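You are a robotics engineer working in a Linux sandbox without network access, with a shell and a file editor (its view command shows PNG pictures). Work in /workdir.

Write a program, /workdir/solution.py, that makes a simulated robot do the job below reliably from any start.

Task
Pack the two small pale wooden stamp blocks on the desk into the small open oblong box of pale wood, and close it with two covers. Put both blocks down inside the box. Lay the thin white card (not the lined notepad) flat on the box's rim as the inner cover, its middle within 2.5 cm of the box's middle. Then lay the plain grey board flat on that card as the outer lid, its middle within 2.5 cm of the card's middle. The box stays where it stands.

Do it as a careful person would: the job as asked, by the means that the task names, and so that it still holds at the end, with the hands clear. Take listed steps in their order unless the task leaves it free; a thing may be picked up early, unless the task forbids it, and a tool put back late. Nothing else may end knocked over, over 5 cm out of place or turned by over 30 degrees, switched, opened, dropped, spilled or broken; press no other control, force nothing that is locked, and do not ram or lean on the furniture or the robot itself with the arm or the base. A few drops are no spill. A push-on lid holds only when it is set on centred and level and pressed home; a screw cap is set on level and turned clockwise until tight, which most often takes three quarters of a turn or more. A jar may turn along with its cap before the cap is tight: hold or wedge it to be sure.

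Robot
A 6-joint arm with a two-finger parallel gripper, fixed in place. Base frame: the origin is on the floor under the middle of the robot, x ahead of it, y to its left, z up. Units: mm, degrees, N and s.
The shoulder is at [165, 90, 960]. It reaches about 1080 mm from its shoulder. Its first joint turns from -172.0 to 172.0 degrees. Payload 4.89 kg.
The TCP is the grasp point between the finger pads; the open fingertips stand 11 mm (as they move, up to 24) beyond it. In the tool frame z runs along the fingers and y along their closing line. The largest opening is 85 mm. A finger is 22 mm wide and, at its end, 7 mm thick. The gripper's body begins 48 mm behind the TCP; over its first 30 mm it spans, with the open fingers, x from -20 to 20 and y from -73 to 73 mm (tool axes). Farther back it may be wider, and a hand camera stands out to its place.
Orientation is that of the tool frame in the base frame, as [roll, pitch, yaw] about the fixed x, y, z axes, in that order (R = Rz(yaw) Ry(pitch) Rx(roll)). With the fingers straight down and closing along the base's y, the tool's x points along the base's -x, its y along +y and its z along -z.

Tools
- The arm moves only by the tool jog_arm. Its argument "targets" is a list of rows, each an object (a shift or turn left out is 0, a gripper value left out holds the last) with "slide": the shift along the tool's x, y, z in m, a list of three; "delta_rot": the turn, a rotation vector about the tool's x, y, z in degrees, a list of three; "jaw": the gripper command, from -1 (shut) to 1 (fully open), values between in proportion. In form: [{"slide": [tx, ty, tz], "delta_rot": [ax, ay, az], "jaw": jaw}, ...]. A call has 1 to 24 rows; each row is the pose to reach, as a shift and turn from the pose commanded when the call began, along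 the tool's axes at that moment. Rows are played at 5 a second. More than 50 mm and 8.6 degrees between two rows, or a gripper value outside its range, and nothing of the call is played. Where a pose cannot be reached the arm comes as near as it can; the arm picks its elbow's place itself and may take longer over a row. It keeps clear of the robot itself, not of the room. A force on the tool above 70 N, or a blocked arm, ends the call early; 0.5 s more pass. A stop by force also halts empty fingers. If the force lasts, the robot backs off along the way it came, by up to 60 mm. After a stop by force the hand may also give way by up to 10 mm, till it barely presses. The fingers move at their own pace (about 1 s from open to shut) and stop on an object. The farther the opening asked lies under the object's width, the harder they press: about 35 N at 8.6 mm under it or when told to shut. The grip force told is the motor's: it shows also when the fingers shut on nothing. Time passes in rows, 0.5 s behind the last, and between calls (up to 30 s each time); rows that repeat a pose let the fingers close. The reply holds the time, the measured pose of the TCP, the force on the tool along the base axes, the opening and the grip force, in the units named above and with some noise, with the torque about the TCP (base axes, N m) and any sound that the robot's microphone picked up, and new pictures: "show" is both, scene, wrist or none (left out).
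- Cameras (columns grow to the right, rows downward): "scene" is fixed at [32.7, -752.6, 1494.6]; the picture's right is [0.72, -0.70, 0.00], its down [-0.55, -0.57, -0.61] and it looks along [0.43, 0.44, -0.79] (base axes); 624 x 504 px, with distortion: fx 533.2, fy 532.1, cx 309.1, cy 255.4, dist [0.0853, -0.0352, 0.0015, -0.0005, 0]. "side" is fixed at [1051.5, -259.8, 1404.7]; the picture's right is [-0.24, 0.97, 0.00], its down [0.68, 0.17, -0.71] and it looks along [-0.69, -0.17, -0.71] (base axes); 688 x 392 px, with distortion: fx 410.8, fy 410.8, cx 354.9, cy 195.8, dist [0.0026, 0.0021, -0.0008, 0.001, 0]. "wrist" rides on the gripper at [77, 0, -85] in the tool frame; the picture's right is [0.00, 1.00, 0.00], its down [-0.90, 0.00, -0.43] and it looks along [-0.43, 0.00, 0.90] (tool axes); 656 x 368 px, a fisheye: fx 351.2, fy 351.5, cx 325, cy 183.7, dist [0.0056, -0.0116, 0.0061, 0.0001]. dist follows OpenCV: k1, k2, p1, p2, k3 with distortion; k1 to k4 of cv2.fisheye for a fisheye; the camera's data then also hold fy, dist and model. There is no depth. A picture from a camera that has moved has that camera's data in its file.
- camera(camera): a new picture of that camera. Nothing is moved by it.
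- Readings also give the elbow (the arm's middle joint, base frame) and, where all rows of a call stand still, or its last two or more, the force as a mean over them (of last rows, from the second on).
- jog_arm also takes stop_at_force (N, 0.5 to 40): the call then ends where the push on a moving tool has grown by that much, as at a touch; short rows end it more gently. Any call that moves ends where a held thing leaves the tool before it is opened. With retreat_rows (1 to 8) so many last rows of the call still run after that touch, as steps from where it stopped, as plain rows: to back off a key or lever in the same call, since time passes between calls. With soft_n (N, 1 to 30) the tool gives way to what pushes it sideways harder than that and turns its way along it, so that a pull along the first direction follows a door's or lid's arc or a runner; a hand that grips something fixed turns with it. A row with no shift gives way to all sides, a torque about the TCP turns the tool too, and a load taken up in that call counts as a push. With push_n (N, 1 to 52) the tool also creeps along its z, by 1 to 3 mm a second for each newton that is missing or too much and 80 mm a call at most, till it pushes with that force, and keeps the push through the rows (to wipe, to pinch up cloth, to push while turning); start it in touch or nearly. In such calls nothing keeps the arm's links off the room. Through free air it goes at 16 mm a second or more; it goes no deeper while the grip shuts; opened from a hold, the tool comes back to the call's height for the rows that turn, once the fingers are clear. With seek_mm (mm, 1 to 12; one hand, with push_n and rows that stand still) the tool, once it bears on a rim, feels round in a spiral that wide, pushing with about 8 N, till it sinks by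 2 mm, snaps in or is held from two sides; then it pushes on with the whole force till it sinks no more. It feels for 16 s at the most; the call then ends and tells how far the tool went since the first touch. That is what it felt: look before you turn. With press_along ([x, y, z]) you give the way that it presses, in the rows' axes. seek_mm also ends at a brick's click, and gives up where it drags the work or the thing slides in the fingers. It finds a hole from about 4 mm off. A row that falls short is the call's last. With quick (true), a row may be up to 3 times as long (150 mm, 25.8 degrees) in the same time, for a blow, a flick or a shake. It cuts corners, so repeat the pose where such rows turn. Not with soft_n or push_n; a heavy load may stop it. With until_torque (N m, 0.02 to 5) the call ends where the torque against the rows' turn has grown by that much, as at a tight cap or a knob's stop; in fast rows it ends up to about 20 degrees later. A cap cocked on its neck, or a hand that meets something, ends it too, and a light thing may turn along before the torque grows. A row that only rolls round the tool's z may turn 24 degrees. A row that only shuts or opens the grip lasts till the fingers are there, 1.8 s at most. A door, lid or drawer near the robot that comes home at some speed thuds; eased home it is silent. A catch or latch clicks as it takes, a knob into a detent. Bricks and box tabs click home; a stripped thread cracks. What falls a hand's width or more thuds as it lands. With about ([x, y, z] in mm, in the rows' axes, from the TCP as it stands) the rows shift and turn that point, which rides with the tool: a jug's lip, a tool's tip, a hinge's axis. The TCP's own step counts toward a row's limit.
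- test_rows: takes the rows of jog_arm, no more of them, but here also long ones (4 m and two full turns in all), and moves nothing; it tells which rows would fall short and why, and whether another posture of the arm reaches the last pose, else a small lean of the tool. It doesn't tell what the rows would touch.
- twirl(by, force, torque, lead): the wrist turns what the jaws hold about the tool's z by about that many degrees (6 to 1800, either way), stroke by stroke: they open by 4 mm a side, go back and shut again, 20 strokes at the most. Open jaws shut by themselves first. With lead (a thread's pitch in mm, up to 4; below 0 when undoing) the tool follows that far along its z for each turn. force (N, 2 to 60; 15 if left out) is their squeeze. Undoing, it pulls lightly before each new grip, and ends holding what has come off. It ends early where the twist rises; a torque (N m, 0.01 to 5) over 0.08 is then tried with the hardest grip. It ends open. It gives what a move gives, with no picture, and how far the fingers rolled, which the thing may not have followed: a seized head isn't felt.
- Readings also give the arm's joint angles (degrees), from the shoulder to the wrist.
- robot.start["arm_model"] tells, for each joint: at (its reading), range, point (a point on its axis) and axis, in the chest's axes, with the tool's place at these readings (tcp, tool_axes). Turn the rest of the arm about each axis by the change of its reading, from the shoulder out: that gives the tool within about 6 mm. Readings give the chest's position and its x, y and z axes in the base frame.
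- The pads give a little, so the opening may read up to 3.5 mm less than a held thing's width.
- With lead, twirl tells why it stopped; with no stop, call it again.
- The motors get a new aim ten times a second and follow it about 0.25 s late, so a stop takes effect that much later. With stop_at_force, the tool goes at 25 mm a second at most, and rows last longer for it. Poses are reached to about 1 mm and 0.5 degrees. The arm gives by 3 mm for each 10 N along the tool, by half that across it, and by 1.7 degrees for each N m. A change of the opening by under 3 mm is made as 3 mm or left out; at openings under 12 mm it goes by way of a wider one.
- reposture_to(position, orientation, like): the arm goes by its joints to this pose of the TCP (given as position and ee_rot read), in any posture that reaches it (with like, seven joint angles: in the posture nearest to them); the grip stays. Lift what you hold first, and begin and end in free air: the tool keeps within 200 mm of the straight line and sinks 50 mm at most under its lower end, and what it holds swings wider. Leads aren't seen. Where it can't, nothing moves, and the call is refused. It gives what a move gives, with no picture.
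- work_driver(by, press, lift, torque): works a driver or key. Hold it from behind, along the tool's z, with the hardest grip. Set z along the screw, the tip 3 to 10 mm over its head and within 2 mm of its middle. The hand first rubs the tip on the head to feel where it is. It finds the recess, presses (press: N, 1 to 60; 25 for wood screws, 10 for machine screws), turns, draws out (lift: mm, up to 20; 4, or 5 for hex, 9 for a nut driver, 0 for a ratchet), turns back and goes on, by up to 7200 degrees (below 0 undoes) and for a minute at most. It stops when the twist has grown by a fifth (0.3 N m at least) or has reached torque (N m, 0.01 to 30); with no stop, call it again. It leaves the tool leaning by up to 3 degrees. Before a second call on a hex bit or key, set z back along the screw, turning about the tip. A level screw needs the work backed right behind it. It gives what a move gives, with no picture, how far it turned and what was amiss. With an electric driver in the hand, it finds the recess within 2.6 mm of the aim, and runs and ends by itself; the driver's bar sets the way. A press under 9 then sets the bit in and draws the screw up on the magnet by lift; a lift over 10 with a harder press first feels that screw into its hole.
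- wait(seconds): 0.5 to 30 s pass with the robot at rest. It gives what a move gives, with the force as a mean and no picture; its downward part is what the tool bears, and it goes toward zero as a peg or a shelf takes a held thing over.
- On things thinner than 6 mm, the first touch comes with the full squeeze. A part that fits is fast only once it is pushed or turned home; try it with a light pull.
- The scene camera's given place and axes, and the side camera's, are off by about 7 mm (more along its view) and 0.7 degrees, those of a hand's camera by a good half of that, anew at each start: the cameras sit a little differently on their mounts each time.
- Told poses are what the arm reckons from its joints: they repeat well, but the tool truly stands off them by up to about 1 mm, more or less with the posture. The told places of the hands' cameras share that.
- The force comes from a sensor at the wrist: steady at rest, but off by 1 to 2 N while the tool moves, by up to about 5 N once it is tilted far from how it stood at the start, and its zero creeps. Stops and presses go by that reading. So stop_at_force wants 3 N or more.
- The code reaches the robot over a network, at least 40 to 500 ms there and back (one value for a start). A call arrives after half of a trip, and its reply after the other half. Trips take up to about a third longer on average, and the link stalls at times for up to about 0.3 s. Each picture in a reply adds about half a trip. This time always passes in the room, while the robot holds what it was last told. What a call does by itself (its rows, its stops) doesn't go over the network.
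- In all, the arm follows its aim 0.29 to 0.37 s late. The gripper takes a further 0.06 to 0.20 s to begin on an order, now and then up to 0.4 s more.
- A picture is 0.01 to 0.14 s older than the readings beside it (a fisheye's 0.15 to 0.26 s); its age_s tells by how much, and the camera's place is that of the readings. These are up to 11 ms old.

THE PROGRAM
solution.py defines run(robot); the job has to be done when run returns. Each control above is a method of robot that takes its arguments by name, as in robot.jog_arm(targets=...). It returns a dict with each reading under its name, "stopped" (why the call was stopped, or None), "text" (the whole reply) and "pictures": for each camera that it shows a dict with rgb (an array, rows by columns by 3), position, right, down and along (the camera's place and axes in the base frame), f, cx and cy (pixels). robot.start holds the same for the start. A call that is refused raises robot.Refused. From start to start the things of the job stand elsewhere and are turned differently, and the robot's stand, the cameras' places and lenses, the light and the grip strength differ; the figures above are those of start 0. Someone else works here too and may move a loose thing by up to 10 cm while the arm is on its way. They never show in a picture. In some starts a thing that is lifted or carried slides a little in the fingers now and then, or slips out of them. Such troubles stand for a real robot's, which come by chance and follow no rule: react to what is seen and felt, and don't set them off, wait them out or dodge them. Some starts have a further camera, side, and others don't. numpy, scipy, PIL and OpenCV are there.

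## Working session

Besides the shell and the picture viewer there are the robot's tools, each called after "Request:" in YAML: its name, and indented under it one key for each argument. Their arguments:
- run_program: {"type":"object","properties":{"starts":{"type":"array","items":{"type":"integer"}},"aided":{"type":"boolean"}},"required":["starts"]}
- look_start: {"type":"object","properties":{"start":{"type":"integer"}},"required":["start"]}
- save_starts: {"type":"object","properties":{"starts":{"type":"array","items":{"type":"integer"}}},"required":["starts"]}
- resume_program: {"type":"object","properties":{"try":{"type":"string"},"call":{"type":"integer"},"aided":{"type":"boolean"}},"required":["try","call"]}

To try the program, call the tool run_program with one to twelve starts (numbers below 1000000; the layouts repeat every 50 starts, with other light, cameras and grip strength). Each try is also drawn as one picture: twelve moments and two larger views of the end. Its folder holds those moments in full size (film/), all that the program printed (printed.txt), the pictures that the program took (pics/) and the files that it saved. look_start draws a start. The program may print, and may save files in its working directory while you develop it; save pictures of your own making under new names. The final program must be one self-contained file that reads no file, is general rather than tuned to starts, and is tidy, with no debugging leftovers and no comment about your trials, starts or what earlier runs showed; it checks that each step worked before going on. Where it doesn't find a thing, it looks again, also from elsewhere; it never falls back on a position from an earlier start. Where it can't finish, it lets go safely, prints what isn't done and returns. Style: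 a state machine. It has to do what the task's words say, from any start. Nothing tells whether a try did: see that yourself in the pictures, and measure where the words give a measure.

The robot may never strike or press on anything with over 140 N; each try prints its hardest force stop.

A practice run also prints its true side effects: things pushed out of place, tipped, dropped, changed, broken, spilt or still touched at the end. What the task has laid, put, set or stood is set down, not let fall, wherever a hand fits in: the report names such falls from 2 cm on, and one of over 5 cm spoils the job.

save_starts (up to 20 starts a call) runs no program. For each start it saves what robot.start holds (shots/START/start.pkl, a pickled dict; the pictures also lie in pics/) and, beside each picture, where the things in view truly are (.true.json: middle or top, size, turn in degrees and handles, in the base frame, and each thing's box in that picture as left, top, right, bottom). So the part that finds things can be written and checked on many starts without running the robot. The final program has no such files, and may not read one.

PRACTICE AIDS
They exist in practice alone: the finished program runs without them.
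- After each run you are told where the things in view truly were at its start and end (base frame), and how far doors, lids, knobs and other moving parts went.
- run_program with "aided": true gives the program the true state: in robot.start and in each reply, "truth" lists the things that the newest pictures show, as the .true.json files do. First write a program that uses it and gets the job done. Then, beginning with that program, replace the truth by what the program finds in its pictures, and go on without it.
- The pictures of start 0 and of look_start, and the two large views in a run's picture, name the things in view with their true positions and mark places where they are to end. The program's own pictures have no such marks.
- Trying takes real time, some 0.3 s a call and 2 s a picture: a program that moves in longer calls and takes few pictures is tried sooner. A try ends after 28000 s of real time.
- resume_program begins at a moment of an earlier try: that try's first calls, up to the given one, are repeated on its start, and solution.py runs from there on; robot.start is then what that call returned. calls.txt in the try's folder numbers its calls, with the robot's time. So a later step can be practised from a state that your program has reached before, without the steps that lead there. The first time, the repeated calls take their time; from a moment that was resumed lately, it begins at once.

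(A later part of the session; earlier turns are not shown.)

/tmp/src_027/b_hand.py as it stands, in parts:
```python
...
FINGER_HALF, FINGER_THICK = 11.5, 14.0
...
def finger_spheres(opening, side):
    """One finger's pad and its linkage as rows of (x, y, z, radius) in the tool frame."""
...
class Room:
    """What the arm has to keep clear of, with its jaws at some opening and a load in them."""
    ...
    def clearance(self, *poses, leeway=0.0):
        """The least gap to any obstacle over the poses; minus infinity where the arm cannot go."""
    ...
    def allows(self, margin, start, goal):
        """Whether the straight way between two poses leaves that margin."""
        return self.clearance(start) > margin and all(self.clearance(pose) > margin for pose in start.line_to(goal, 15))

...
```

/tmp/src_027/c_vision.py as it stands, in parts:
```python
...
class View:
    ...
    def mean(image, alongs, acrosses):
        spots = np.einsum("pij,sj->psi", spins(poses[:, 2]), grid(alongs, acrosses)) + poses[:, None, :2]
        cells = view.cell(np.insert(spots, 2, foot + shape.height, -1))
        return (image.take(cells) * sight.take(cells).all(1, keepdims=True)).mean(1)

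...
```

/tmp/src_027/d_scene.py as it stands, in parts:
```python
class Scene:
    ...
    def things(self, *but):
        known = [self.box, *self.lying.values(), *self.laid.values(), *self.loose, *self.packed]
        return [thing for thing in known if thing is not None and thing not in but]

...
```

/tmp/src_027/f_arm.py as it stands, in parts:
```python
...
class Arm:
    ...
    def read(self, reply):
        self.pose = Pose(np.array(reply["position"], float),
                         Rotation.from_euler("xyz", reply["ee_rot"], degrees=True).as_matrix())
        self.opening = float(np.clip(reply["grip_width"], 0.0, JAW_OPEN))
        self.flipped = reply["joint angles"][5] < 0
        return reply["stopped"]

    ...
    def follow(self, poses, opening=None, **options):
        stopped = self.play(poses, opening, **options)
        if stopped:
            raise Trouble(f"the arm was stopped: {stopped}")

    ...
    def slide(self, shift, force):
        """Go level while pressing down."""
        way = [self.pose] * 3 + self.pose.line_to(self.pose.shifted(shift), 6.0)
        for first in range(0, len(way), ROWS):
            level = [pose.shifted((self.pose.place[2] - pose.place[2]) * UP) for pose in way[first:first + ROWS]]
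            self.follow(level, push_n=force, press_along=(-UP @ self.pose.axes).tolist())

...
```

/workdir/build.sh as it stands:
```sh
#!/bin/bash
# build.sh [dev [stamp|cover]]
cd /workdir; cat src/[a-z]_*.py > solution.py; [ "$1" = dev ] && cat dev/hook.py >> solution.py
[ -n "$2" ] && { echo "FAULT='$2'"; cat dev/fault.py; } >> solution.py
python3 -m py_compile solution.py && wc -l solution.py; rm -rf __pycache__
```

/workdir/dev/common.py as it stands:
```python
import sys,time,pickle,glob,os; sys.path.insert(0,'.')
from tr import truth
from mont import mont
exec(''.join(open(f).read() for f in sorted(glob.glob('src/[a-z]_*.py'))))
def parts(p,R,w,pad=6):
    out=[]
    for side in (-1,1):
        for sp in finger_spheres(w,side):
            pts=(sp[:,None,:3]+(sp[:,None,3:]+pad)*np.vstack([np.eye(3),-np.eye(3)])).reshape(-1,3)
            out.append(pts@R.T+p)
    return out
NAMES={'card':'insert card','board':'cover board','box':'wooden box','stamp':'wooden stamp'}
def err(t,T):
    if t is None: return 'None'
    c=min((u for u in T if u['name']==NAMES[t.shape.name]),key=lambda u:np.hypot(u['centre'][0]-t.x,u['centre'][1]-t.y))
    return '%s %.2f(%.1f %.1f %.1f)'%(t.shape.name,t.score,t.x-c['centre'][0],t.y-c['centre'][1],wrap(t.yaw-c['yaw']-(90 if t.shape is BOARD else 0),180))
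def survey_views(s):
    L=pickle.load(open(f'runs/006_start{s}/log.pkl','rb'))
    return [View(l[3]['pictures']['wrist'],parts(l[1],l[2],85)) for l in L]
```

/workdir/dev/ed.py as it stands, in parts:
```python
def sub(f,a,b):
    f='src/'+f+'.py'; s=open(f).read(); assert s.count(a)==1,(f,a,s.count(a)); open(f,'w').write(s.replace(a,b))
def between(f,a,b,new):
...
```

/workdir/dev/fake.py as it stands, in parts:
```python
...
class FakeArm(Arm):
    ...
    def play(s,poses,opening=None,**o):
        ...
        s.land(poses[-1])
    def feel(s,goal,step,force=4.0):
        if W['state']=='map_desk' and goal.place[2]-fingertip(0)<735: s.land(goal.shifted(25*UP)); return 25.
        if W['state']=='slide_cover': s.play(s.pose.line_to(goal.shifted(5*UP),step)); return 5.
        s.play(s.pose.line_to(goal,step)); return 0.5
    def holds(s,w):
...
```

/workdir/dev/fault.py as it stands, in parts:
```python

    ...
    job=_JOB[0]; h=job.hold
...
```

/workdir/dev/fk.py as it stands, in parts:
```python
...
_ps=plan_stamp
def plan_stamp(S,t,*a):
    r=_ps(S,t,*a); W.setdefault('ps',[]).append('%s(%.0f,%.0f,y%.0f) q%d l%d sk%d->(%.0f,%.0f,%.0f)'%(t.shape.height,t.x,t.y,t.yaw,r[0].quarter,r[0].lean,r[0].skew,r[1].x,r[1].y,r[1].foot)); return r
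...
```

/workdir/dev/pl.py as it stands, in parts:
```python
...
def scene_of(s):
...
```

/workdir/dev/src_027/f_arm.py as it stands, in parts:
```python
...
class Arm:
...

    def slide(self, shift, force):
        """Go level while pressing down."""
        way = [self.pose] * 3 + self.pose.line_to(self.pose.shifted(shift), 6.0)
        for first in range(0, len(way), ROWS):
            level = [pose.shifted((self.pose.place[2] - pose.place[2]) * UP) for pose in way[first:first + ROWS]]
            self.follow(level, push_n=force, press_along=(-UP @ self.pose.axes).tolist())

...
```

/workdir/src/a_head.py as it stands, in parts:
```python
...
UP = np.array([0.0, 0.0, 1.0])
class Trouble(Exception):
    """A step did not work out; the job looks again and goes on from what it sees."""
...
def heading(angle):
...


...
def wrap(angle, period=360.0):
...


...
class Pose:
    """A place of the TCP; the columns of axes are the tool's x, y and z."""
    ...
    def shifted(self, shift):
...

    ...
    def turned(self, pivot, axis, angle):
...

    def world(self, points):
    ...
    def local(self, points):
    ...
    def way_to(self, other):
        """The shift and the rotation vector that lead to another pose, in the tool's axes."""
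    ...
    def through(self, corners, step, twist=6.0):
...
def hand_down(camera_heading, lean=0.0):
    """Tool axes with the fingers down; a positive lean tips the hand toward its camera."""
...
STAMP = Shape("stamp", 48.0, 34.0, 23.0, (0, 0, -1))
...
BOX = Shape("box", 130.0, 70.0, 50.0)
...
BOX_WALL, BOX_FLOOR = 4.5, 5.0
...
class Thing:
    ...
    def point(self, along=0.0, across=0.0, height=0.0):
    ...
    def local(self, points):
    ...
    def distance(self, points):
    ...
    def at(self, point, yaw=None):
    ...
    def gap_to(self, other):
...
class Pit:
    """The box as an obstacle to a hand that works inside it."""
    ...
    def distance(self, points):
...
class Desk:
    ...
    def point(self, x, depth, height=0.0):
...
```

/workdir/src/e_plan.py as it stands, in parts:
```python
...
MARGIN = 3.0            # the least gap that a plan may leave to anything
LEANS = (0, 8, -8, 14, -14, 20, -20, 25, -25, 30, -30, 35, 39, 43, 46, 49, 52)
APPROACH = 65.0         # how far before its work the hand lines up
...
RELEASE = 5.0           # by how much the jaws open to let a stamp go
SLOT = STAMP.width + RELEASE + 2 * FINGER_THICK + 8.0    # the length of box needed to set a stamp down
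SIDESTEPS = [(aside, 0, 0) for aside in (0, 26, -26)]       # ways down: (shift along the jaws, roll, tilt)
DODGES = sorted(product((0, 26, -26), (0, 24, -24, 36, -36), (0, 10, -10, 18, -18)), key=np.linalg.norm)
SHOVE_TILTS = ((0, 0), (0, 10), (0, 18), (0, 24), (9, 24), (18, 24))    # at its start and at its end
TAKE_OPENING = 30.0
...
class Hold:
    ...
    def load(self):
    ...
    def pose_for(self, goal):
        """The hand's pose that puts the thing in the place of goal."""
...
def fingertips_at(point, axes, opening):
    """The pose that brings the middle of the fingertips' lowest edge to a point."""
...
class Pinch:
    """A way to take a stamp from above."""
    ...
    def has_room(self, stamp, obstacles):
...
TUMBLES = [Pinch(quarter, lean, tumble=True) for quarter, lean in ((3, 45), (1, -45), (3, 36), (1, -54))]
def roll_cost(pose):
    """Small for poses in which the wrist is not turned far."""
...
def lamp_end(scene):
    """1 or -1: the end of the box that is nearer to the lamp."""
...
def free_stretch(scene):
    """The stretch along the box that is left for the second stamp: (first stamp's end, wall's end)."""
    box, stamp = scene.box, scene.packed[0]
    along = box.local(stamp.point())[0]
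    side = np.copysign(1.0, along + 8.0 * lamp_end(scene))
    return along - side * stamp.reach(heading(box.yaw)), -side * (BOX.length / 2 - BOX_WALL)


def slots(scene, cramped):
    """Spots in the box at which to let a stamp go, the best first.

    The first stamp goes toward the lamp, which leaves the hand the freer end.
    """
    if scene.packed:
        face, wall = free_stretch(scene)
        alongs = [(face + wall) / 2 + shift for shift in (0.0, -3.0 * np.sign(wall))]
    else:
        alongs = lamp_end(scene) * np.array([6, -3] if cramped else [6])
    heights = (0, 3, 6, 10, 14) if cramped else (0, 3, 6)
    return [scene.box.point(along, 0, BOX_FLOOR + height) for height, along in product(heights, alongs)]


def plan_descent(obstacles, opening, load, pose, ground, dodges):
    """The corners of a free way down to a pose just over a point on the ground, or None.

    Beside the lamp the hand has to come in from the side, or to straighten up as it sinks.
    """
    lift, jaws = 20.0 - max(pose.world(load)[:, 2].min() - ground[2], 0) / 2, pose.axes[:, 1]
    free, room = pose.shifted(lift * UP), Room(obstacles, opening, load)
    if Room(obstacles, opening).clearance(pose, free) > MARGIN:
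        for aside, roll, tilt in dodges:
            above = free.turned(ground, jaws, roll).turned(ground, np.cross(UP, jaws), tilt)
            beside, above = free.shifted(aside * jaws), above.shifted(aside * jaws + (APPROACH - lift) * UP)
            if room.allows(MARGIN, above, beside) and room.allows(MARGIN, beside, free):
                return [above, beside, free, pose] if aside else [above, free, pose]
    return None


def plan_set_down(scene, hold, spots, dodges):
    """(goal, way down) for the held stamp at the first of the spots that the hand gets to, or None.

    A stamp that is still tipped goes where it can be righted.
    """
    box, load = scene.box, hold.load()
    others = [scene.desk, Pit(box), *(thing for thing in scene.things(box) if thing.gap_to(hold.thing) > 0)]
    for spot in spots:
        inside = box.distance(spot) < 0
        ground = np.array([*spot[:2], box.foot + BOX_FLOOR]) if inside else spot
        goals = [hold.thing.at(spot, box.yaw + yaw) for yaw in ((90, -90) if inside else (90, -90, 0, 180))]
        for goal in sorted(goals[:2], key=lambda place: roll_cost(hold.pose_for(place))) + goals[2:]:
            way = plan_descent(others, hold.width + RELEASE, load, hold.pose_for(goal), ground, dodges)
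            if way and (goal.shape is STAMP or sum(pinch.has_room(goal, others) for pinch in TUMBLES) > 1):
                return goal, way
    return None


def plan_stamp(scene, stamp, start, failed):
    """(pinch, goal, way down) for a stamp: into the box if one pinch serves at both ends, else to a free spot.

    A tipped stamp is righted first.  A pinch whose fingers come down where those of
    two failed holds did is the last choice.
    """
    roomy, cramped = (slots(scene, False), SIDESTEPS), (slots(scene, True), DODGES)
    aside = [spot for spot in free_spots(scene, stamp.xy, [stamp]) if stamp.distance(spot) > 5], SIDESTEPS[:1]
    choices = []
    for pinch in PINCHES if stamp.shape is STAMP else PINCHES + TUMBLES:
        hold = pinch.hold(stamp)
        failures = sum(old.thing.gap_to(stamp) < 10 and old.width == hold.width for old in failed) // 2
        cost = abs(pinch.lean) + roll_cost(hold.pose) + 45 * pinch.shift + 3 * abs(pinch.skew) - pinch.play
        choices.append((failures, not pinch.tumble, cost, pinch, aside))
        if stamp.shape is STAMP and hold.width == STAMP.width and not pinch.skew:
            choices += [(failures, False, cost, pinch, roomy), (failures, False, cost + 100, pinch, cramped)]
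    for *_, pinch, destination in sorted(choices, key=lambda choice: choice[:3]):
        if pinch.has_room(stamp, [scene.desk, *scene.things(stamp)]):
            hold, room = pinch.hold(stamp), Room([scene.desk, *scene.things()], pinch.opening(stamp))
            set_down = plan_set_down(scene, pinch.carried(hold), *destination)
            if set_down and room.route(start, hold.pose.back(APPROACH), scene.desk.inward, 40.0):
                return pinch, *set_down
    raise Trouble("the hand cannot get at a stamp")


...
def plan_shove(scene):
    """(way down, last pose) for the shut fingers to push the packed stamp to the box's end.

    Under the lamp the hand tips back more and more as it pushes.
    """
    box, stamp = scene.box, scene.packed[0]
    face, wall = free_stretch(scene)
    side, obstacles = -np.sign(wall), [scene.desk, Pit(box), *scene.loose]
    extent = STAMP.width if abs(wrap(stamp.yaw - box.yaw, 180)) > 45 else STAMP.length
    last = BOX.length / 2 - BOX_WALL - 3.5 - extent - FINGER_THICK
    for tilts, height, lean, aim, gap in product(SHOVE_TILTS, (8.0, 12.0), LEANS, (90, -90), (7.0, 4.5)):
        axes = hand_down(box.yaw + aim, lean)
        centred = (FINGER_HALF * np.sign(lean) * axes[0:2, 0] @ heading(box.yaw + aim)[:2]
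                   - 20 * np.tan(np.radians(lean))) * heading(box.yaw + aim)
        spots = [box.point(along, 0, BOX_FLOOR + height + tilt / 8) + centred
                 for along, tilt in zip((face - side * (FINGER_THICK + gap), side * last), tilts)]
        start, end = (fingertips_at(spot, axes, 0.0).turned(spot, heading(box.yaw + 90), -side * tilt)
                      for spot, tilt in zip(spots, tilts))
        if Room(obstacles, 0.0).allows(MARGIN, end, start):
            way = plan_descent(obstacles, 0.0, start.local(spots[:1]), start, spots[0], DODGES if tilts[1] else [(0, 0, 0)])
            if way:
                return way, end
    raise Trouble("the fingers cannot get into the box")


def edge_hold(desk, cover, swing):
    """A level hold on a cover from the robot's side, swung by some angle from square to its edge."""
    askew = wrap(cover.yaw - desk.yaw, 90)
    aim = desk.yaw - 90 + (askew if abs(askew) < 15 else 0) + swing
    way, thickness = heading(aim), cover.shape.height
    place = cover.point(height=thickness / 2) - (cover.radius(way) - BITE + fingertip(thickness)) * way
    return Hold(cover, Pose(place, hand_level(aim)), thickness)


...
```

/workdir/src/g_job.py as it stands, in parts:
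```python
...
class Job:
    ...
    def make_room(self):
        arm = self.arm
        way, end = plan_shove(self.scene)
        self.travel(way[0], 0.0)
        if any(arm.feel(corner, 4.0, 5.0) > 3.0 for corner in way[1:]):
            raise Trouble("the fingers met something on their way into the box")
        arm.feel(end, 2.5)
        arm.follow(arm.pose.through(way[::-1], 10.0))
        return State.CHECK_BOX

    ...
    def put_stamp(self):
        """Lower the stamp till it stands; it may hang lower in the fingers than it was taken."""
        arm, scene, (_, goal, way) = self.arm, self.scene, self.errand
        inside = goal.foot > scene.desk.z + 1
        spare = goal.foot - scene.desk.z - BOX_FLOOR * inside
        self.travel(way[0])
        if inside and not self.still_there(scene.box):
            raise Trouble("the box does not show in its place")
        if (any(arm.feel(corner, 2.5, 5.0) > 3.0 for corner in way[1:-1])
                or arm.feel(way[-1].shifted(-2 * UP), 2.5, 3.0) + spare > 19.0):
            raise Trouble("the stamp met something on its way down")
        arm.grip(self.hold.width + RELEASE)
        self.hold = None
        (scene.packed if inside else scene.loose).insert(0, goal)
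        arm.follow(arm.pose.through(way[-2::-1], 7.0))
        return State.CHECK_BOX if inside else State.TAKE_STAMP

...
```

```bash
cd /workdir && export OMP_NUM_THREADS=1 && cat > /tmp/u6.py <<'E'
exec(open('/workdir/dev/pl.py').read().split('if __na'+'me__')[0])
S=scene_of(44); d=S.desk; box=S.box
far,near=sorted(S.loose,key=lambda t:t.y)
st=near.at(near.point(),95)
A,C=heading(box.yaw),heading(box.yaw+90)
for along,packed in ((30,[]),(20,[]),(12,[]),(6,[]),(-3,[]),(-21,[st.at(box.point(37,0,5),95)]),(-24,[st.at(box.point(37,0,5),95)])):
  rows=[]
  for lean,h,tilt in product((0,8,14,20,25,30,35,39,43,46),(0,3,6,10,14),(0,6,12,18,24,30)):
    hold=Pinch(0,lean,0).hold(st)
    g=hold.thing.at(box.point(along,0,5+h),box.yaw+90)
    p=hold.pose_for(g).turned(g.point(0,17),C,-tilt)
    rise=p.world(hold.load())[:,2].mean()-11.5-740
    if rise>15: continue
    a,b=Room([d],39).clearance(p),Room([Pit(box),*packed],39).clearance(p)
    rows.append((round(min(a,b),1),round(a,1),round(b,1),lean,h,tilt,round(rise)))
  print('along',along,*[tuple(float(x) for x in r) for r in sorted(rows)[::-1][:3]])
print('shove across')
for face in (-30,-21,-10,0,10,20):
  rows=[]
  for lean,h,aim in product((0,8,14,20,25,30,35,39,43,46,49,52),(6,9,12),(180,0)):
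    ax=hand_down(box.yaw+aim,lean if aim else -lean)
    pads=finger_spheres(0,1)[0][:,:3]; pads=np.vstack([pads,pads*[1,-1,1]])@ax.T
    loc=pads@np.stack([A,C,UP],1); low=loc[:,2].min()
    k=loc[:,0].argmax()
    p=Pose(box.point(face-loc[k,0],0,5+h-low),ax); a,b=Room([d],0).clearance(p),Room([Pit(box)],0).clearance(p)
    rows.append((round(min(a,b),1),round(a,1),round(b,1),lean,h,aim,round(loc[k,2]-low+h)))
  print('face',face,*[tuple(float(x) for x in r) for r in sorted(rows)[::-1][:3]])
E
python3 /tmp/u6.py
```

```text
along 30 (0.7, 0.7, 1.4, 20.0, 3.0, 24.0, 9.0) (0.3, 2.4, 0.3, 0.0, 0.0, 30.0, 7.0) (0.3, 0.7, 0.3, 14.0, 0.0, 30.0, 7.0)
along 20 (2.0, 3.0, 2.0, 8.0, 0.0, 24.0, 6.0) (1.3, 2.9, 1.3, 14.0, 0.0, 24.0, 6.0) (0.7, 1.1, 0.7, 30.0, 10.0, 18.0, 15.0)
along 12 (2.9, 2.9, 4.3, 30.0, 10.0, 12.0, 13.0) (2.2, 4.3, 2.2, 20.0, 3.0, 18.0, 8.0) (1.5, 7.3, 1.5, 35.0, 10.0, 12.0, 13.0)
along 6 (4.3, 6.2, 4.3, 30.0, 10.0, 12.0, 13.0) (3.2, 3.2, 3.8, 25.0, 6.0, 12.0, 9.0) (2.7, 2.7, 7.0, 25.0, 10.0, 12.0, 13.0)
along -3 (4.6, 4.6, 6.1, 30.0, 10.0, 6.0, 12.0) (4.3, 6.2, 4.3, 30.0, 10.0, 12.0, 13.0) (3.9, 3.9, 6.4, 25.0, 10.0, 12.0, 13.0)
along -21 (6.0, 15.2, 6.0, 39.0, 14.0, 0.0, 14.0) (6.0, 12.0, 6.0, 35.0, 14.0, 0.0, 14.0) (6.0, 8.5, 6.0, 30.0, 10.0, 0.0, 10.0)
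along -24 (3.0, 24.2, 3.0, 46.0, 14.0, 0.0, 14.0) (3.0, 21.4, 3.0, 43.0, 14.0, 0.0, 14.0) (3.0, 17.9, 3.0, 39.0, 14.0, 0.0, 14.0)
shove across
face -30 (3.5, 3.5, 3.8, 8.0, 12.0, 180.0, 15.0) (2.5, 3.5, 2.5, 8.0, 9.0, 180.0, 12.0) (1.9, 14.3, 1.9, 14.0, 12.0, 180.0, 18.0)
face -21 (5.8, 5.8, 7.1, 14.0, 12.0, 180.0, 18.0) (5.0, 7.2, 5.0, 14.0, 9.0, 180.0, 15.0) (4.1, 16.9, 4.1, 20.0, 12.0, 180.0, 20.0)
face -10 (7.7, 15.9, 7.7, 25.0, 12.0, 180.0, 22.0) (6.2, 7.1, 6.2, 20.0, 9.0, 180.0, 17.0) (6.2, 6.2, 9.1, 20.0, 12.0, 180.0, 20.0)
face 0 (6.1, 6.1, 7.7, 25.0, 12.0, 180.0, 22.0) (5.9, 15.9, 5.9, 30.0, 12.0, 180.0, 24.0) (4.8, 6.8, 4.8, 25.0, 9.0, 180.0, 19.0)
face 10 (5.9, 6.1, 5.9, 30.0, 12.0, 180.0, 24.0) (3.9, 15.8, 3.9, 35.0, 12.0, 180.0, 25.0) (3.2, 6.7, 3.2, 30.0, 9.0, 180.0, 20.0)
face 20 (3.9, 6.0, 3.9, 35.0, 12.0, 180.0, 25.0) (2.1, 13.7, 2.1, 39.0, 12.0, 180.0, 26.0) (1.2, 6.8, 1.2, 35.0, 9.0, 180.0, 22.0)
```

```bash
cd /workdir && export OMP_NUM_THREADS=1 && cat dev/ed.py && python3 - <<'E'
exec(open('dev/ed.py').read())
f='src/e_plan.py'
sub(f,'''SIDESTEPS = [(aside, 0, 0) for aside in (0, 26, -26)]       # ways down: (shift along the jaws, roll, tilt)
DODGES = sorted(product((0, 26, -26), (0, 24, -24, 36, -36), (0, 10, -10, 18, -18)), key=np.linalg.norm)
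''','''RUNG = 5.0              # the height of one step of a way down
DODGES = sorted(product((0, 2, -2), (0, 4, -4), (0, 4, -4), (0, 3, -3)), key=np.linalg.norm)
''')
s=open(f).read()
a=s.index('def plan_descent'); b=s.index('def plan_set_down')
s=s[:a]+'''def plan_descent(room, pose, pivot, dodges):
    """The steps of a free way down to a pose, or None; it is planned from below.

    Beside the lamp each step dodges by a shift across the jaws, a roll about them, a shift
    along them and a tilt; by the last two only once the fingers are above a stamp.
    """
    way, pivot = [pose], pose.local(pivot)
    jaws, across = pose.axes[:, 1], np.cross(UP, pose.axes[:, 1])
    for height in np.arange(0.0, APPROACH, RUNG):
        step, middle = way[-1].shifted(RUNG * UP), way[-1].world(pivot) + RUNG * UP
        steps = [step.turned(middle, jaws, roll).turned(middle, across, tilt).shifted(aside * across + along * jaws)
                 for aside, roll, along, tilt in dodges if height >= 15 or along == tilt == 0]
        way.append(max(steps, key=lambda option: min(room.clearance(option), 3 * MARGIN)))
        if room.clearance(*way[-2:]) <= MARGIN:
            return None
    return way[::-1]


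'''+s[b:]
open(f,'w').write(s)
E
cat > /tmp/u7.py <<'E'
exec(open('/workdir/dev/pl.py').read().split('if __na'+'me__')[0])
S=scene_of(44); d=S.desk; box=S.box
far,near=sorted(S.loose,key=lambda t:t.y)
st=near.at(near.point(),95)
A,C=heading(box.yaw),heading(box.yaw+90)
for along,packed in ((6,[]),(-3,[]),(-8,[]),(-21,[st.at(box.point(37,0,5),95)]),(-24,[st.at(box.point(37,0,5),95)])):
  rows=[]; t0=time.time(); n=0
  for lean,h,tilt in product((20,25,30,35,39,43,46),(3,6,10,14),(0,6,12)):
    hold=Pinch(0,lean,0).hold(st)
    g=hold.thing.at(box.point(along,0,5+h),box.yaw+90)
    p=hold.pose_for(g).turned(g.point(0,17),C,-tilt)
    R=Room([d,Pit(box),*packed],39,hold.load())
    if R.clearance(p)<3 or h+tilt*.3>14.5: continue
    n+=1
    w=plan_descent(R,p,g.point(height=11.5),DODGES)
    if w: rows.append((round(R.clearance(*w),1),lean,h,tilt,np.linalg.norm(p.way_to(w[0])[1]).round()))
  print('along',along,n,len(rows),'%.0fs'%(time.time()-t0),*[tuple(float(x) for x in r) for r in sorted(rows)[::-1][:5]])
E
./build.sh dev; python3 /tmp/u7.py
```

```text
def sub(f,a,b):
    f='src/'+f+'.py'; s=open(f).read(); assert s.count(a)==1,(f,a,s.count(a)); open(f,'w').write(s.replace(a,b))
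def between(f,a,b,new):
    f='src/'+f+'.py'; s=open(f).read(); i=s.index(a); j=s.index(b,i) if b else len(s); open(f,'w').write(s[:i]+new+s[j:])
1907 solution.pyTraceback (most recent call last):
  File "<stdin>", line 3, in <module>
  File "<string>", line 2, in sub
FileNotFoundError: [Errno 2] No such file or directory: 'src/src/e_plan.py.py'
Traceback (most recent call last):
  File "/tmp/u7.py", line 15, in <module>
    w=plan_descent(R,p,g.point(height=11.5),DODGES)
TypeError: plan_descent() missing 2 required positional arguments: 'ground' and 'dodges'
```

```bash
cd /workdir && export OMP_NUM_THREADS=1 && python3 - <<'E'
exec(open('dev/ed.py').read())
f='e_plan'
between(f,'SIDESTEPS = ','SHOVE_TILTS','''RUNG = 5.0              # the height of one step of a way down
DODGES = sorted(product((0, 2, -2), (0, 4, -4), (0, 4, -4), (0, 3, -3)), key=np.linalg.norm)
''')
between(f,'def plan_descent','def plan_set_down','''def plan_descent(room, pose, pivot, dodges):
    """The steps of a free way down to a pose, or None; it is planned from below.

    Beside the lamp each step dodges by a shift across the jaws, a roll about them, a shift
    along them and a tilt; by the last two only once the fingers are above a stamp.
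    """
    way, pivot = [pose], pose.local(pivot)
    jaws, across = pose.axes[:, 1], np.cross(UP, pose.axes[:, 1])
    for height in np.arange(0.0, APPROACH, RUNG):
        step, middle = way[-1].shifted(RUNG * UP), way[-1].world(pivot) + RUNG * UP
        steps = [step.turned(middle, jaws, roll).turned(middle, across, tilt).shifted(aside * across + along * jaws)
                 for aside, roll, along, tilt in dodges if height >= 15 or along == tilt == 0]
        way.append(max(steps, key=lambda option: min(room.clearance(option), 3 * MARGIN)))
        if room.clearance(*way[-2:]) <= MARGIN:
            return None
    return way[::-1]


''')
E
./build.sh dev; python3 /tmp/u7.py
```

```text
1909 solution.py
along 6 2 0 0s
along -3 7 4 2s (3.6, 43.0, 14.0, 0.0, 28.0) (3.5, 35.0, 10.0, 6.0, 37.0) (3.3, 46.0, 14.0, 0.0, 25.0) (3.3, 30.0, 10.0, 6.0, 39.0)
along -8 11 9 3s (4.9, 43.0, 14.0, 0.0, 23.0) (3.8, 25.0, 6.0, 6.0, 39.0) (3.7, 39.0, 14.0, 0.0, 29.0) (3.5, 35.0, 10.0, 6.0, 37.0) (3.3, 46.0, 14.0, 0.0, 22.0)
along -21 12 12 5s (5.8, 39.0, 14.0, 0.0, 32.0) (5.8, 35.0, 14.0, 0.0, 32.0) (5.8, 30.0, 10.0, 0.0, 33.0) (5.0, 35.0, 10.0, 0.0, 29.0) (4.9, 43.0, 14.0, 0.0, 27.0)
along -24 0 0 0s
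```

```bash
cd /workdir && export OMP_NUM_THREADS=1 && python3 - <<'E'
exec(open('dev/ed.py').read())
f='e_plan'
between(f,'def plan_descent','def plan_stamp','''def plan_descent(room, pose, pivot, dodges):
    """The steps of a free way down to a pose, or None; it is planned from below.

    Beside the lamp each step may dodge by a shift across the jaws and a roll about them and,
    once the fingers are above a stamp's height, by a shift along the jaws and a tilt.
    """
    way, pivot, jaws = [pose], pose.local(pivot), pose.axes[:, 1]
    across = np.cross(UP, jaws)
    while room.clearance(way[-1]) > MARGIN:
        height = RUNG * (len(way) - 1)
        if height >= APPROACH:
            return way[::-1]
        step = way[-1].shifted(RUNG * UP)
        middle = step.world(pivot)
        steps = [step.turned(middle, jaws, roll).turned(middle, across, tilt).shifted(aside * across + along * jaws)
                 for aside, roll, along, tilt in dodges if height >= 15 or along == tilt == 0]
        way.append(max(steps, key=lambda option: min(room.clearance(option), 3 * MARGIN)))
    return None


def plan_set_down(scene, hold, spots, dodges):
    """(goal, way down) for the held stamp at the first of the spots that the hand gets to, or None.

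    A stamp that is still tipped goes where it can be righted.
    """
    box = scene.box
    others = [scene.desk, Pit(box), *(thing for thing in scene.things(box) if thing.gap_to(hold.thing) > 0)]
    for spot in spots:
        inside = box.distance(spot) < 0
        room = Room(others, hold.width + RELEASE, hold.load() if inside else None)
        goals = [hold.thing.at(spot, box.yaw + yaw) for yaw in ((90, -90) if inside else (90, -90, 0, 180))]
        for goal in sorted(goals[:2], key=lambda place: roll_cost(hold.pose_for(place))) + goals[2:]:
            way = plan_descent(room, hold.pose_for(goal), goal.point(height=goal.shape.height / 2), dodges)
            if way and (goal.shape is STAMP or sum(pinch.has_room(goal, others) for pinch in TUMBLES) > 1):
                return goal, way
    return None


''')
sub(f,'(slots(scene, False), SIDESTEPS)','(slots(scene, False), STRAIGHT)')
sub(f,'SIDESTEPS[:1]','STRAIGHT')
sub(f,'SHOVE_TILTS = (','STRAIGHT = DODGES[:1]\nSHOVE_TILTS = (')
sub(f,'np.array([6, -3] if cramped else [6])','np.array([6, -3, -9] if cramped else [6])')
sub(f,'along + 8.0 * lamp_end(scene)','along + 15.0 * lamp_end(scene)')
between(f,'    side, obstacles = -np.sign(wall)','def edge_hold','''    side, room = -np.sign(wall), Room([scene.desk, Pit(box), *scene.loose], 0.0)
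    extent = STAMP.width if abs(wrap(stamp.yaw - box.yaw, 180)) > 45 else STAMP.length
    last = BOX.length / 2 - BOX_WALL - 3.5 - extent - FINGER_THICK
    for tilts, height, lean, aim, gap in product(SHOVE_TILTS, (8.0, 12.0), LEANS, (90, -90), (7.0, 4.5, 1.0)):
        axes = hand_down(box.yaw + aim, lean)
        centred = (FINGER_HALF * np.sign(lean) * axes[0:2, 0] @ heading(box.yaw + aim)[:2]
                   - 20 * np.tan(np.radians(lean))) * heading(box.yaw + aim)
        spots = [box.point(along, 0, BOX_FLOOR + height + tilt / 8) + centred
                 for along, tilt in zip((face - side * (FINGER_THICK + gap), side * last), tilts)]
        start, end = (fingertips_at(spot, axes, 0.0).turned(spot, heading(box.yaw + 90), -side * tilt)
                      for spot, tilt in zip(spots, tilts))
        way = room.allows(MARGIN, end, start) and plan_descent(room, start, spots[0], DODGES if tilts[1] else STRAIGHT)
        if way:
            return way, end
    raise Trouble("the fingers cannot get into the box")


''')
f='f_arm'
between(f,'    def feel(','    def slide(','''    def feel(self, goal, step, force=4.0, via=()):
        """Go on until the hand touches something; tell how far short of the goal it is."""
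        self.play(self.pose.through([*via, goal], step), stop_at_force=force)
        return float(np.linalg.norm(goal.place - self.pose.place))

''')
f='g_job'
sub(f,'''        if any(arm.feel(corner, 4.0, 5.0) > 3.0 for corner in way[1:]):
''','''        if arm.feel(way[-1], 4.0, via=way[1:-1]) > 3.0:
''')
sub(f,'''        if (any(arm.feel(corner, 2.5, 5.0) > 3.0 for corner in way[1:-1])
                or arm.feel(way[-1].shifted(-2 * UP), 2.5, 3.0) + spare > 19.0):
''','''        if arm.feel(way[-1].shifted(-2 * UP), 3.0, 3.0, via=way[1:]) + spare > 19.0:
''')
sub(f,'''        arm.follow(arm.pose.through(way[-2::-1], 7.0))
''','''        arm.follow([pose for pose in way[::-1] if pose.place[2] > arm.pose.place[2]])
''')
E
sed -i 's/def feel(s,goal,step,force=4.0):/def feel(s,goal,step,force=4.0,via=()):/; s/        s.play(s.pose.line_to(goal,step)); return 0.5/        s.play(s.pose.through([*via,goal],step)); return 0.5/' dev/fake.py
cat dev/hook.py; ./build.sh dev; time python3 dev/fk.py 44,10044,10094,10144,10194,10244 0
```

```text
# ======== dev hook ========
import pickle as _pk, time as _tm, traceback as _tb
_N={'card':'insert card','board':'cover board','box':'wooden box','stamp':'wooden stamp'}
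_LOG=open('log.txt','w'); _T={}; _ALL={}; _H={}; _VIEWS=[]; _CALLS=[0]; _NOW=[0.0]
def _log(*a):
    print(*a,file=_LOG,flush=True)
def _err(t):
    if t is None: return 'None'
    s=str(t.shape.rubber and t.shape is not STAMP and (t.shape.height,) or '')+'%s@(%.0f,%.0f,%.0f,y%.0f) s%.2f'%(t.shape.name,t.x,t.y,t.foot,t.yaw,t.score)
    c=_T.get(_N[t.shape.name])
    if not c: return s
    c=min(c,key=lambda u:np.hypot(u['centre'][0]-t.x,u['centre'][1]-t.y))
    return s+' e(%.1f %.1f %.1f)'%(t.x-c['centre'][0],t.y-c['centre'][1],wrap(t.yaw-c['yaw']-(90 if t.shape is BOARD else 0),180))
class _Spy:
    def __init__(s,r): s._r=r; s.start=r.start; s.Refused=r.Refused; s._note(r.start)
    def _note(s,d):
        new={}
        for t in d.get('truth') or []:
            if t['name'] in _N.values(): new.setdefault(t['name'],[]).append(t)
        for k,v in new.items():
            f=lambda L:[(u['centre'],u['yaw'],u['tilt']) for u in L]
            ch=[x for x in f(v) if x not in f(_T.get(k,[]))]
            job=_JOB[0]; hold=job and job.hold
            if hold and _N[hold.thing.shape.name]==k and 'position' in d:
                P=Pose(np.array(d['position']),Rotation.from_euler('xyz',d['ee_rot'],degrees=True).as_matrix())
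                u=min(f(v),key=lambda x:np.linalg.norm(P.place-x[0])); loc=P.local(np.array(u[0]))
                if _H.get('h') is not hold: _H.update(h=hold,loc=hold.pose.local(hold.thing.point(height=hold.thing.shape.height/2)),n=0)
                if np.linalg.norm(loc-_H['loc'])>(2.5 if _H['n'] else 5): _log('** SLID',k,_STATE[0],'#',_CALLS[0],(loc-_H['loc']).round(1),u)
                _H.update(loc=loc,n=1); ch=[x for x in ch if x!=u]
            for x in ch:
                old=min(f(_ALL.get(k,[])) or [x],key=lambda o:np.linalg.norm(np.subtract(o[0],x[0]))); dist=np.linalg.norm(np.subtract(old[0],x[0]))
                mine=(_STATE[0]=='slide_cover' and 'position' in d and np.linalg.norm(np.subtract(d['position'],x[0]))<95) or _STATE[0]=='make_room' or (k=='wooden stamp' and dist>115)
                _log('** MOVED' if dist>6 and not mine else '      truth',k,x,*(['from',old,_STATE[0],'#',_CALLS[0]] if dist>6 and not mine else []))
            _ALL[k]=v if len(v)>=len(_ALL.get(k,[])) else v+[max(_ALL[k],key=lambda o:np.linalg.norm(np.subtract(o['centre'],v[0]['centre'])))]
        _T.update(new)
    def __getattr__(s,name):
        fn=getattr(s._r,name)
        def call(**kw):
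            _CALLS[0]+=1
            d=fn(**kw); _NOW[0]=d.get('t',_NOW[0])
            if 'position' in d:
                _log('   #%d %s n%d %s t%.0f p%s F%s w%.1f q%s %s'%(_CALLS[0],name[:3],len(kw.get('targets',[])),{k:v for k,v in kw.items() if k in('stop_at_force','push_n')} or '',d['t'],d['position'],d['ft_force'],d['grip_width'],[int(x) for x in np.delete(d['joint angles'],2)],(d['stopped'] or '')[:60]))
                for line in d['text'].split('\n'):
                    if line.split(':')[0] not in ('t','position','ee_rot','ft_force','ft_torque','grip_width','gripper_force','joint angles','elbow','chest position','chest axes','stopped','truth','mean force',"joints allow a turn about the tool's z of") and not line.startswith('stopped in'): _log('      |',line[:200])
            else: _log('   #%d %s'%(_CALLS[0],name))
            s._note(d)
            return d
        return call
def _wrap(cls,name,after):
    old=getattr(cls,name)
    def new(self,*a,**k):
        r=old(self,*a,**k); after(self,r,*a); return r
    setattr(cls,name,new)
_wrap(Scene,'recognise',lambda s,r,v,t:_log('  recognise',t.shape.name,_err(r)))
_wrap(Scene,'read_packed',lambda s,r,v:_log('  packed',*[_err(t) for t in r]))
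_wrap(Scene,'read_things',lambda s,r,v:_log('  things',*[_err(t) for t in s.things()]))
_wrap(Scene,'recalibrate',lambda s,r,v:_log('  recal',np.round(s.mount,1),'z',s.desk.z,*[_err(t) for t in s.things()]))
_wrap(Scene,'read_desk',lambda s,r,v:_log('  desk',s.desk,np.round(s.mount,1)))
def _saveview(arm,view,*a):
    import copy
    _VIEWS.append(dict(call=_CALLS[0],state=_STATE[0],place=arm.pose.place,axes=arm.pose.axes,opening=arm.opening,picture=view.picture,parts=view.hand_parts,truth=copy.deepcopy(_T),
        desk=dict(vars(_JOB[0].scene.desk)),mount=_JOB[0].scene.mount,things=[(t.shape.name,t.x,t.y,t.yaw,t.foot) for t in _JOB[0].scene.things()]))
_wrap(Arm,'view',_saveview)
_STATE=['']; _JOB=[None]; _SEQ=[]
def _state(name):
    old=getattr(Job,name)
    def new(self):
        _STATE[0]=name; _SEQ.append(''.join(w[0] for w in name.split('_')).upper() if name!='check_cover' else 'CC'); _SEQ[-1]=_SEQ[-1]; _log('==',name,'call',_CALLS[0],'t',_NOW[0])
        try: return old(self)
        except Exception as e:
            _log('!!',repr(e))
            if not isinstance(e,Trouble): _log(_tb.format_exc()); print('NOT A TROUBLE',repr(e))
            raise
    setattr(Job,name,new)
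for _s in State:
    if hasattr(Job,_s.name.lower()): _state(_s.name.lower())
def _spyfn(name,show):
    old=globals()[name]
    def new(*a,**k):
        r=old(*a,**k); _log('  ',name,show(r)); return r
    globals()[name]=new
_spyfn('plan_stamp',lambda r:r and r[0])
_wrap(Scene,'confirm',lambda s,r,v,t:_log('  confirm',t.shape.name,r))
_spyfn('plan_slide',lambda r:(r[0].pose.place.round(),r[1].round(),r[0].width,r[0].pose.axes[:,2].round(2),round(bearing(r[0].pose.axes[:,0]))))
_spyfn('plan_lay',lambda r:(r[0].place.round(1),r[0].axes[:,2].round(2),r[1]))
def run(robot):
    t0=_tm.time(); job=_JOB[0]=Job(_Spy(robot))
    try: job.run()
    except Exception: _log(_tb.format_exc()); print(_tb.format_exc()[-600:])
    _log('SEQ',*_SEQ); print(' '.join(_SEQ),'| t %.0f calls %d pics %d real %.0f'%(_NOW[0],_CALLS[0],len(_VIEWS),_tm.time()-t0))
    _pk.dump(_VIEWS,open('views.pkl','wb'))
1910 solution.py
44 True Done.
   MD CB TS PS CB MR CB TS PS TS PS CB SC SC TC LC CC SC SC TC LC CC
   shade [ 688. -692.] edge -460 sorter -7 box(595,-676,y5) card(598,-673,y6) board(599,-665,y96) stamp(573,-678,y95) stamp(631,-672,y95)
   23.0(346,-705,y12) q0 l39 sk0->(585,-676,753) 23.0(558,-926,y74) q1 l46 sk-13->(440,-669,734) 23.0(440,-669,y95) q0 l25 sk0->(573,-678,742)

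10044 True Done.
   MD CB TS PS CB MR CB TS PS TS PS CB SC SC TC LC CC SC SC TC LC CC
   shade [ 687. -696.] edge -463 sorter -8 box(594,-677,y5) card(591,-673,y5) board(586,-670,y95) stamp(573,-679,y100) stamp(631,-674,y95)
   23.0(345,-706,y11) q0 l39 sk0->(585,-677,754) 23.0(558,-926,y74) q1 l46 sk-13->(440,-672,735) 23.0(441,-672,y95) q0 l25 sk0->(574,-679,743)

10094 True !make_room:he fingers cannot get into the box MAKE_ROOM: the fingers cannot get into the box
   MD CB TS PS CB MR R S CB MR CB TS PS TS PS CB SC SC TC LC CC SC SC TC LC CC
   shade [ 694. -691.] edge -462 sorter -6 box(595,-676,y5) card(597,-673,y4) board(594,-670,y93) stamp(573,-677,y95) stamp(632,-673,y100)
   23.0(345,-705,y12) q0 l30 sk0->(585,-677,746) 23.0(559,-926,y74) q1 l46 sk-13->(440,-671,735) 23.0(441,-671,y94) q0 l-20 sk0->(574,-678,743)

10144 True Done.
   MD CB TS PS CB MR CB TS PS TS PS CB SC SC TC LC CC SC SC TC LC CC
   shade [ 687. -694.] edge -459 sorter -6 box(594,-675,y5) card(591,-670,y4) board(591,-666,y94) stamp(574,-679,y95) stamp(629,-672,y100)
   23.0(345,-705,y12) q0 l39 sk0->(585,-677,754) 23.0(558,-926,y74) q1 l46 sk-13->(440,-669,735) 23.0(440,-669,y94) q0 l25 sk0->(573,-677,743)

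10194 True Done.
   MD CB TS PS CB MR CB TS PS TS PS CB SC SC TC LC CC SC SC TC LC CC
   shade [ 686. -697.] edge -459 sorter -6 box(593,-675,y5) card(588,-671,y4) board(588,-664,y94) stamp(572,-677,y95) stamp(630,-672,y100)
   23.0(345,-705,y12) q0 l39 sk0->(584,-677,754) 23.0(558,-925,y74) q1 l46 sk-13->(441,-667,735) 23.0(441,-666,y95) q0 l25 sk0->(573,-677,743)

10244 True Done.
   MD CB TS PS CB MR CB TS PS TS PS CB SC SC TC LC CC SC SC TC LC CC
   shade [ 683. -692.] edge -462 sorter -11 box(594,-676,y4) card(594,-671,y3) board(591,-667,y93) stamp(574,-676,y99) stamp(631,-673,y94)
   23.0(345,-705,y12) q0 l43 sk0->(586,-677,754) 23.0(558,-926,y74) q1 l46 sk-13->(440,-671,735) 23.0(440,-671,y94) q0 l30 sk0->(574,-677,746)

real	1m3.607s
user	1m2.902s
sys	0m0.057s
```

```bash
cd /workdir && export OMP_NUM_THREADS=1 && python3 - <<'E'
exec(open('dev/ed.py').read())
f='e_plan'
between(f,'def slots(','def plan_descent','''def slots(scene):
    """Sets of spots in the box at which to let a stamp go, each with the dodges that it allows; the easiest first.

    The first stamp goes as far toward the lamp as it can, which leaves the hand the freer end.
    """
    if scene.packed:
        face, wall = free_stretch(scene)
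        places = [(face + wall) / 2 - np.sign(wall) * np.array([0, 3])]
    else:
        places = lamp_end(scene) * np.array([[6], [-3], [-9]])
    sets = [(places[0], (0, 3, 6), STRAIGHT)] + [(alongs, (0, 3, 6, 10, 14), DODGES) for alongs in places]
    return [([scene.box.point(along, 0, BOX_FLOOR + height) for along, height in product(alongs, heights)], dodges)
            for alongs, heights, dodges in sets]


''')
sub(f,'''    roomy, cramped = (slots(scene, False), STRAIGHT), (slots(scene, True), DODGES)
''','')
sub(f,'''STRAIGHT
    choices = []
''','''STRAIGHT
    inside, choices = slots(scene), []
''')
sub(f,'''            choices += [(failures, False, cost, pinch, roomy), (failures, False, cost + 100, pinch, cramped)]
''','''            choices += [(failures, False, cost + 100 * rank, pinch, slot) for rank, slot in enumerate(inside)]
''')
E
./build.sh dev; (python3 dev/fk.py 44,10044,10094,10144,10194,10244 0 > /tmp/a.txt &  python3 dev/fk.py 21,22,9,29,10021,10022 0 > /tmp/b.txt; wait); grep -v '^$' /tmp/a.txt /tmp/b.txt -h | grep -v shade; cat dev/sum.sh
```

```text
1910 solution.py
44 True Done.
   MD CB TS PS CB MR CB TS PS TS PS CB SC SC TC LC CC SC SC TC LC CC
   23.0(346,-705,y12) q0 l43 sk0->(591,-676,753) 23.0(558,-926,y74) q1 l46 sk-13->(440,-669,734) 23.0(440,-669,y95) q0 l25 sk0->(573,-678,742)
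10044 True Done.
   MD CB TS PS CB MR CB TS PS TS PS CB SC SC TC LC CC SC SC TC LC CC
   23.0(345,-706,y11) q0 l43 sk0->(591,-677,754) 23.0(558,-926,y74) q1 l46 sk-13->(440,-672,735) 23.0(441,-672,y95) q0 l25 sk0->(574,-679,743)
10094 True Done.
   MD CB TS PS CB MR CB TS PS TS PS CB SC SC TC LC CC SC SC TC LC CC
   23.0(345,-705,y12) q0 l46 sk0->(600,-675,754) 23.0(558,-926,y74) q1 l49 sk-13->(440,-671,735) 23.0(440,-671,y95) q0 l-25 sk0->(575,-678,743)
10144 True Done.
   MD CB TS PS CB MR CB TS PS TS PS CB SC SC TC LC CC SC SC TC LC CC
   23.0(345,-705,y12) q0 l43 sk0->(590,-676,754) 23.0(558,-926,y74) q1 l46 sk-13->(440,-669,735) 23.0(440,-669,y94) q0 l25 sk0->(573,-677,743)
10194 True Done.
   MD CB TS PS CB MR CB TS PS TS PS CB SC SC TC LC CC SC SC TC LC CC
   23.0(345,-705,y12) q0 l43 sk0->(590,-676,754) 23.0(558,-925,y74) q1 l46 sk-13->(441,-667,735) 23.0(441,-666,y95) q0 l25 sk0->(573,-677,743)
10244 True Done.
   MD CB TS PS CB MR CB TS PS TS PS CB SC SC TC LC CC SC SC TC LC CC
   23.0(345,-705,y12) q0 l43 sk0->(586,-677,754) 23.0(558,-926,y74) q1 l46 sk-13->(440,-671,735) 23.0(440,-671,y94) q0 l30 sk0->(574,-677,746)
21 True Done.
   MD CB TS PS CB MR CB TS PS CB SC SC TC LC CC SC SC SC SC TC LC CC
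   23.0(298,-707,y-54) q2 l20 sk0->(527,-643,740) 23.0(336,-645,y-8) q2 l-14 sk0->(499,-645,740)
22 True Done.
   MD CB TS PS CB MR CB TS PS TS PS CB SC SC TC LC CC SC SC SC TC LC CC
   23.0(414,-430,y52) q0 l-14 sk0->(567,-570,740) 23.0(557,-811,y-125) q3 l14 sk0->(419,-573,735) 23.0(420,-572,y-85) q2 l-20 sk0->(540,-574,743)
9 True Done.
   MD CB TS PS CB MR CB TS PS CB SC SC TC LC CC SC SC SC TC LC CC
   23.0(313,-476,y-110) q2 l-8 sk0->(564,-606,741) 23.0(326,-632,y175) q0 l-14 sk0->(538,-608,741)
29 True Done.
   MD CB TS PS CB MR CB TS PS CB SC SC TC LC CC SC SC SC TC LC CC
   23.0(331,-663,y100) q0 l-8 sk0->(782,-558,740) 23.0(594,-665,y101) q0 l35 sk0->(809,-556,750)
10021 True Done.
   MD CB TS PS CB MR CB TS PS CB SC SC TC LC CC SC SC SC SC TC LC CC
   23.0(298,-707,y-54) q2 l14 sk0->(527,-643,740) 23.0(336,-645,y-8) q2 l-14 sk0->(498,-644,740)
10022 True Done.
   MD CB TS PS CB MR CB TS PS TS PS CB SC SC TC LC CC SC SC SC TC LC CC
   23.0(413,-430,y52) q0 l-20 sk0->(567,-571,754) 23.0(557,-811,y-125) q3 l8 sk0->(419,-575,735) 23.0(420,-575,y-85) q2 l-25 sk0->(540,-572,743)
#!/bin/bash
# sum.sh run : the notable log lines
grep -v '^   #\|truth\|      |\|== recover\|== check_box\|recognise box\|confirm.*True\|  desk' /workdir/runs/$1/log.txt | cut -c1-${W:-170} | sed -n "${2:-1,200}p"
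```

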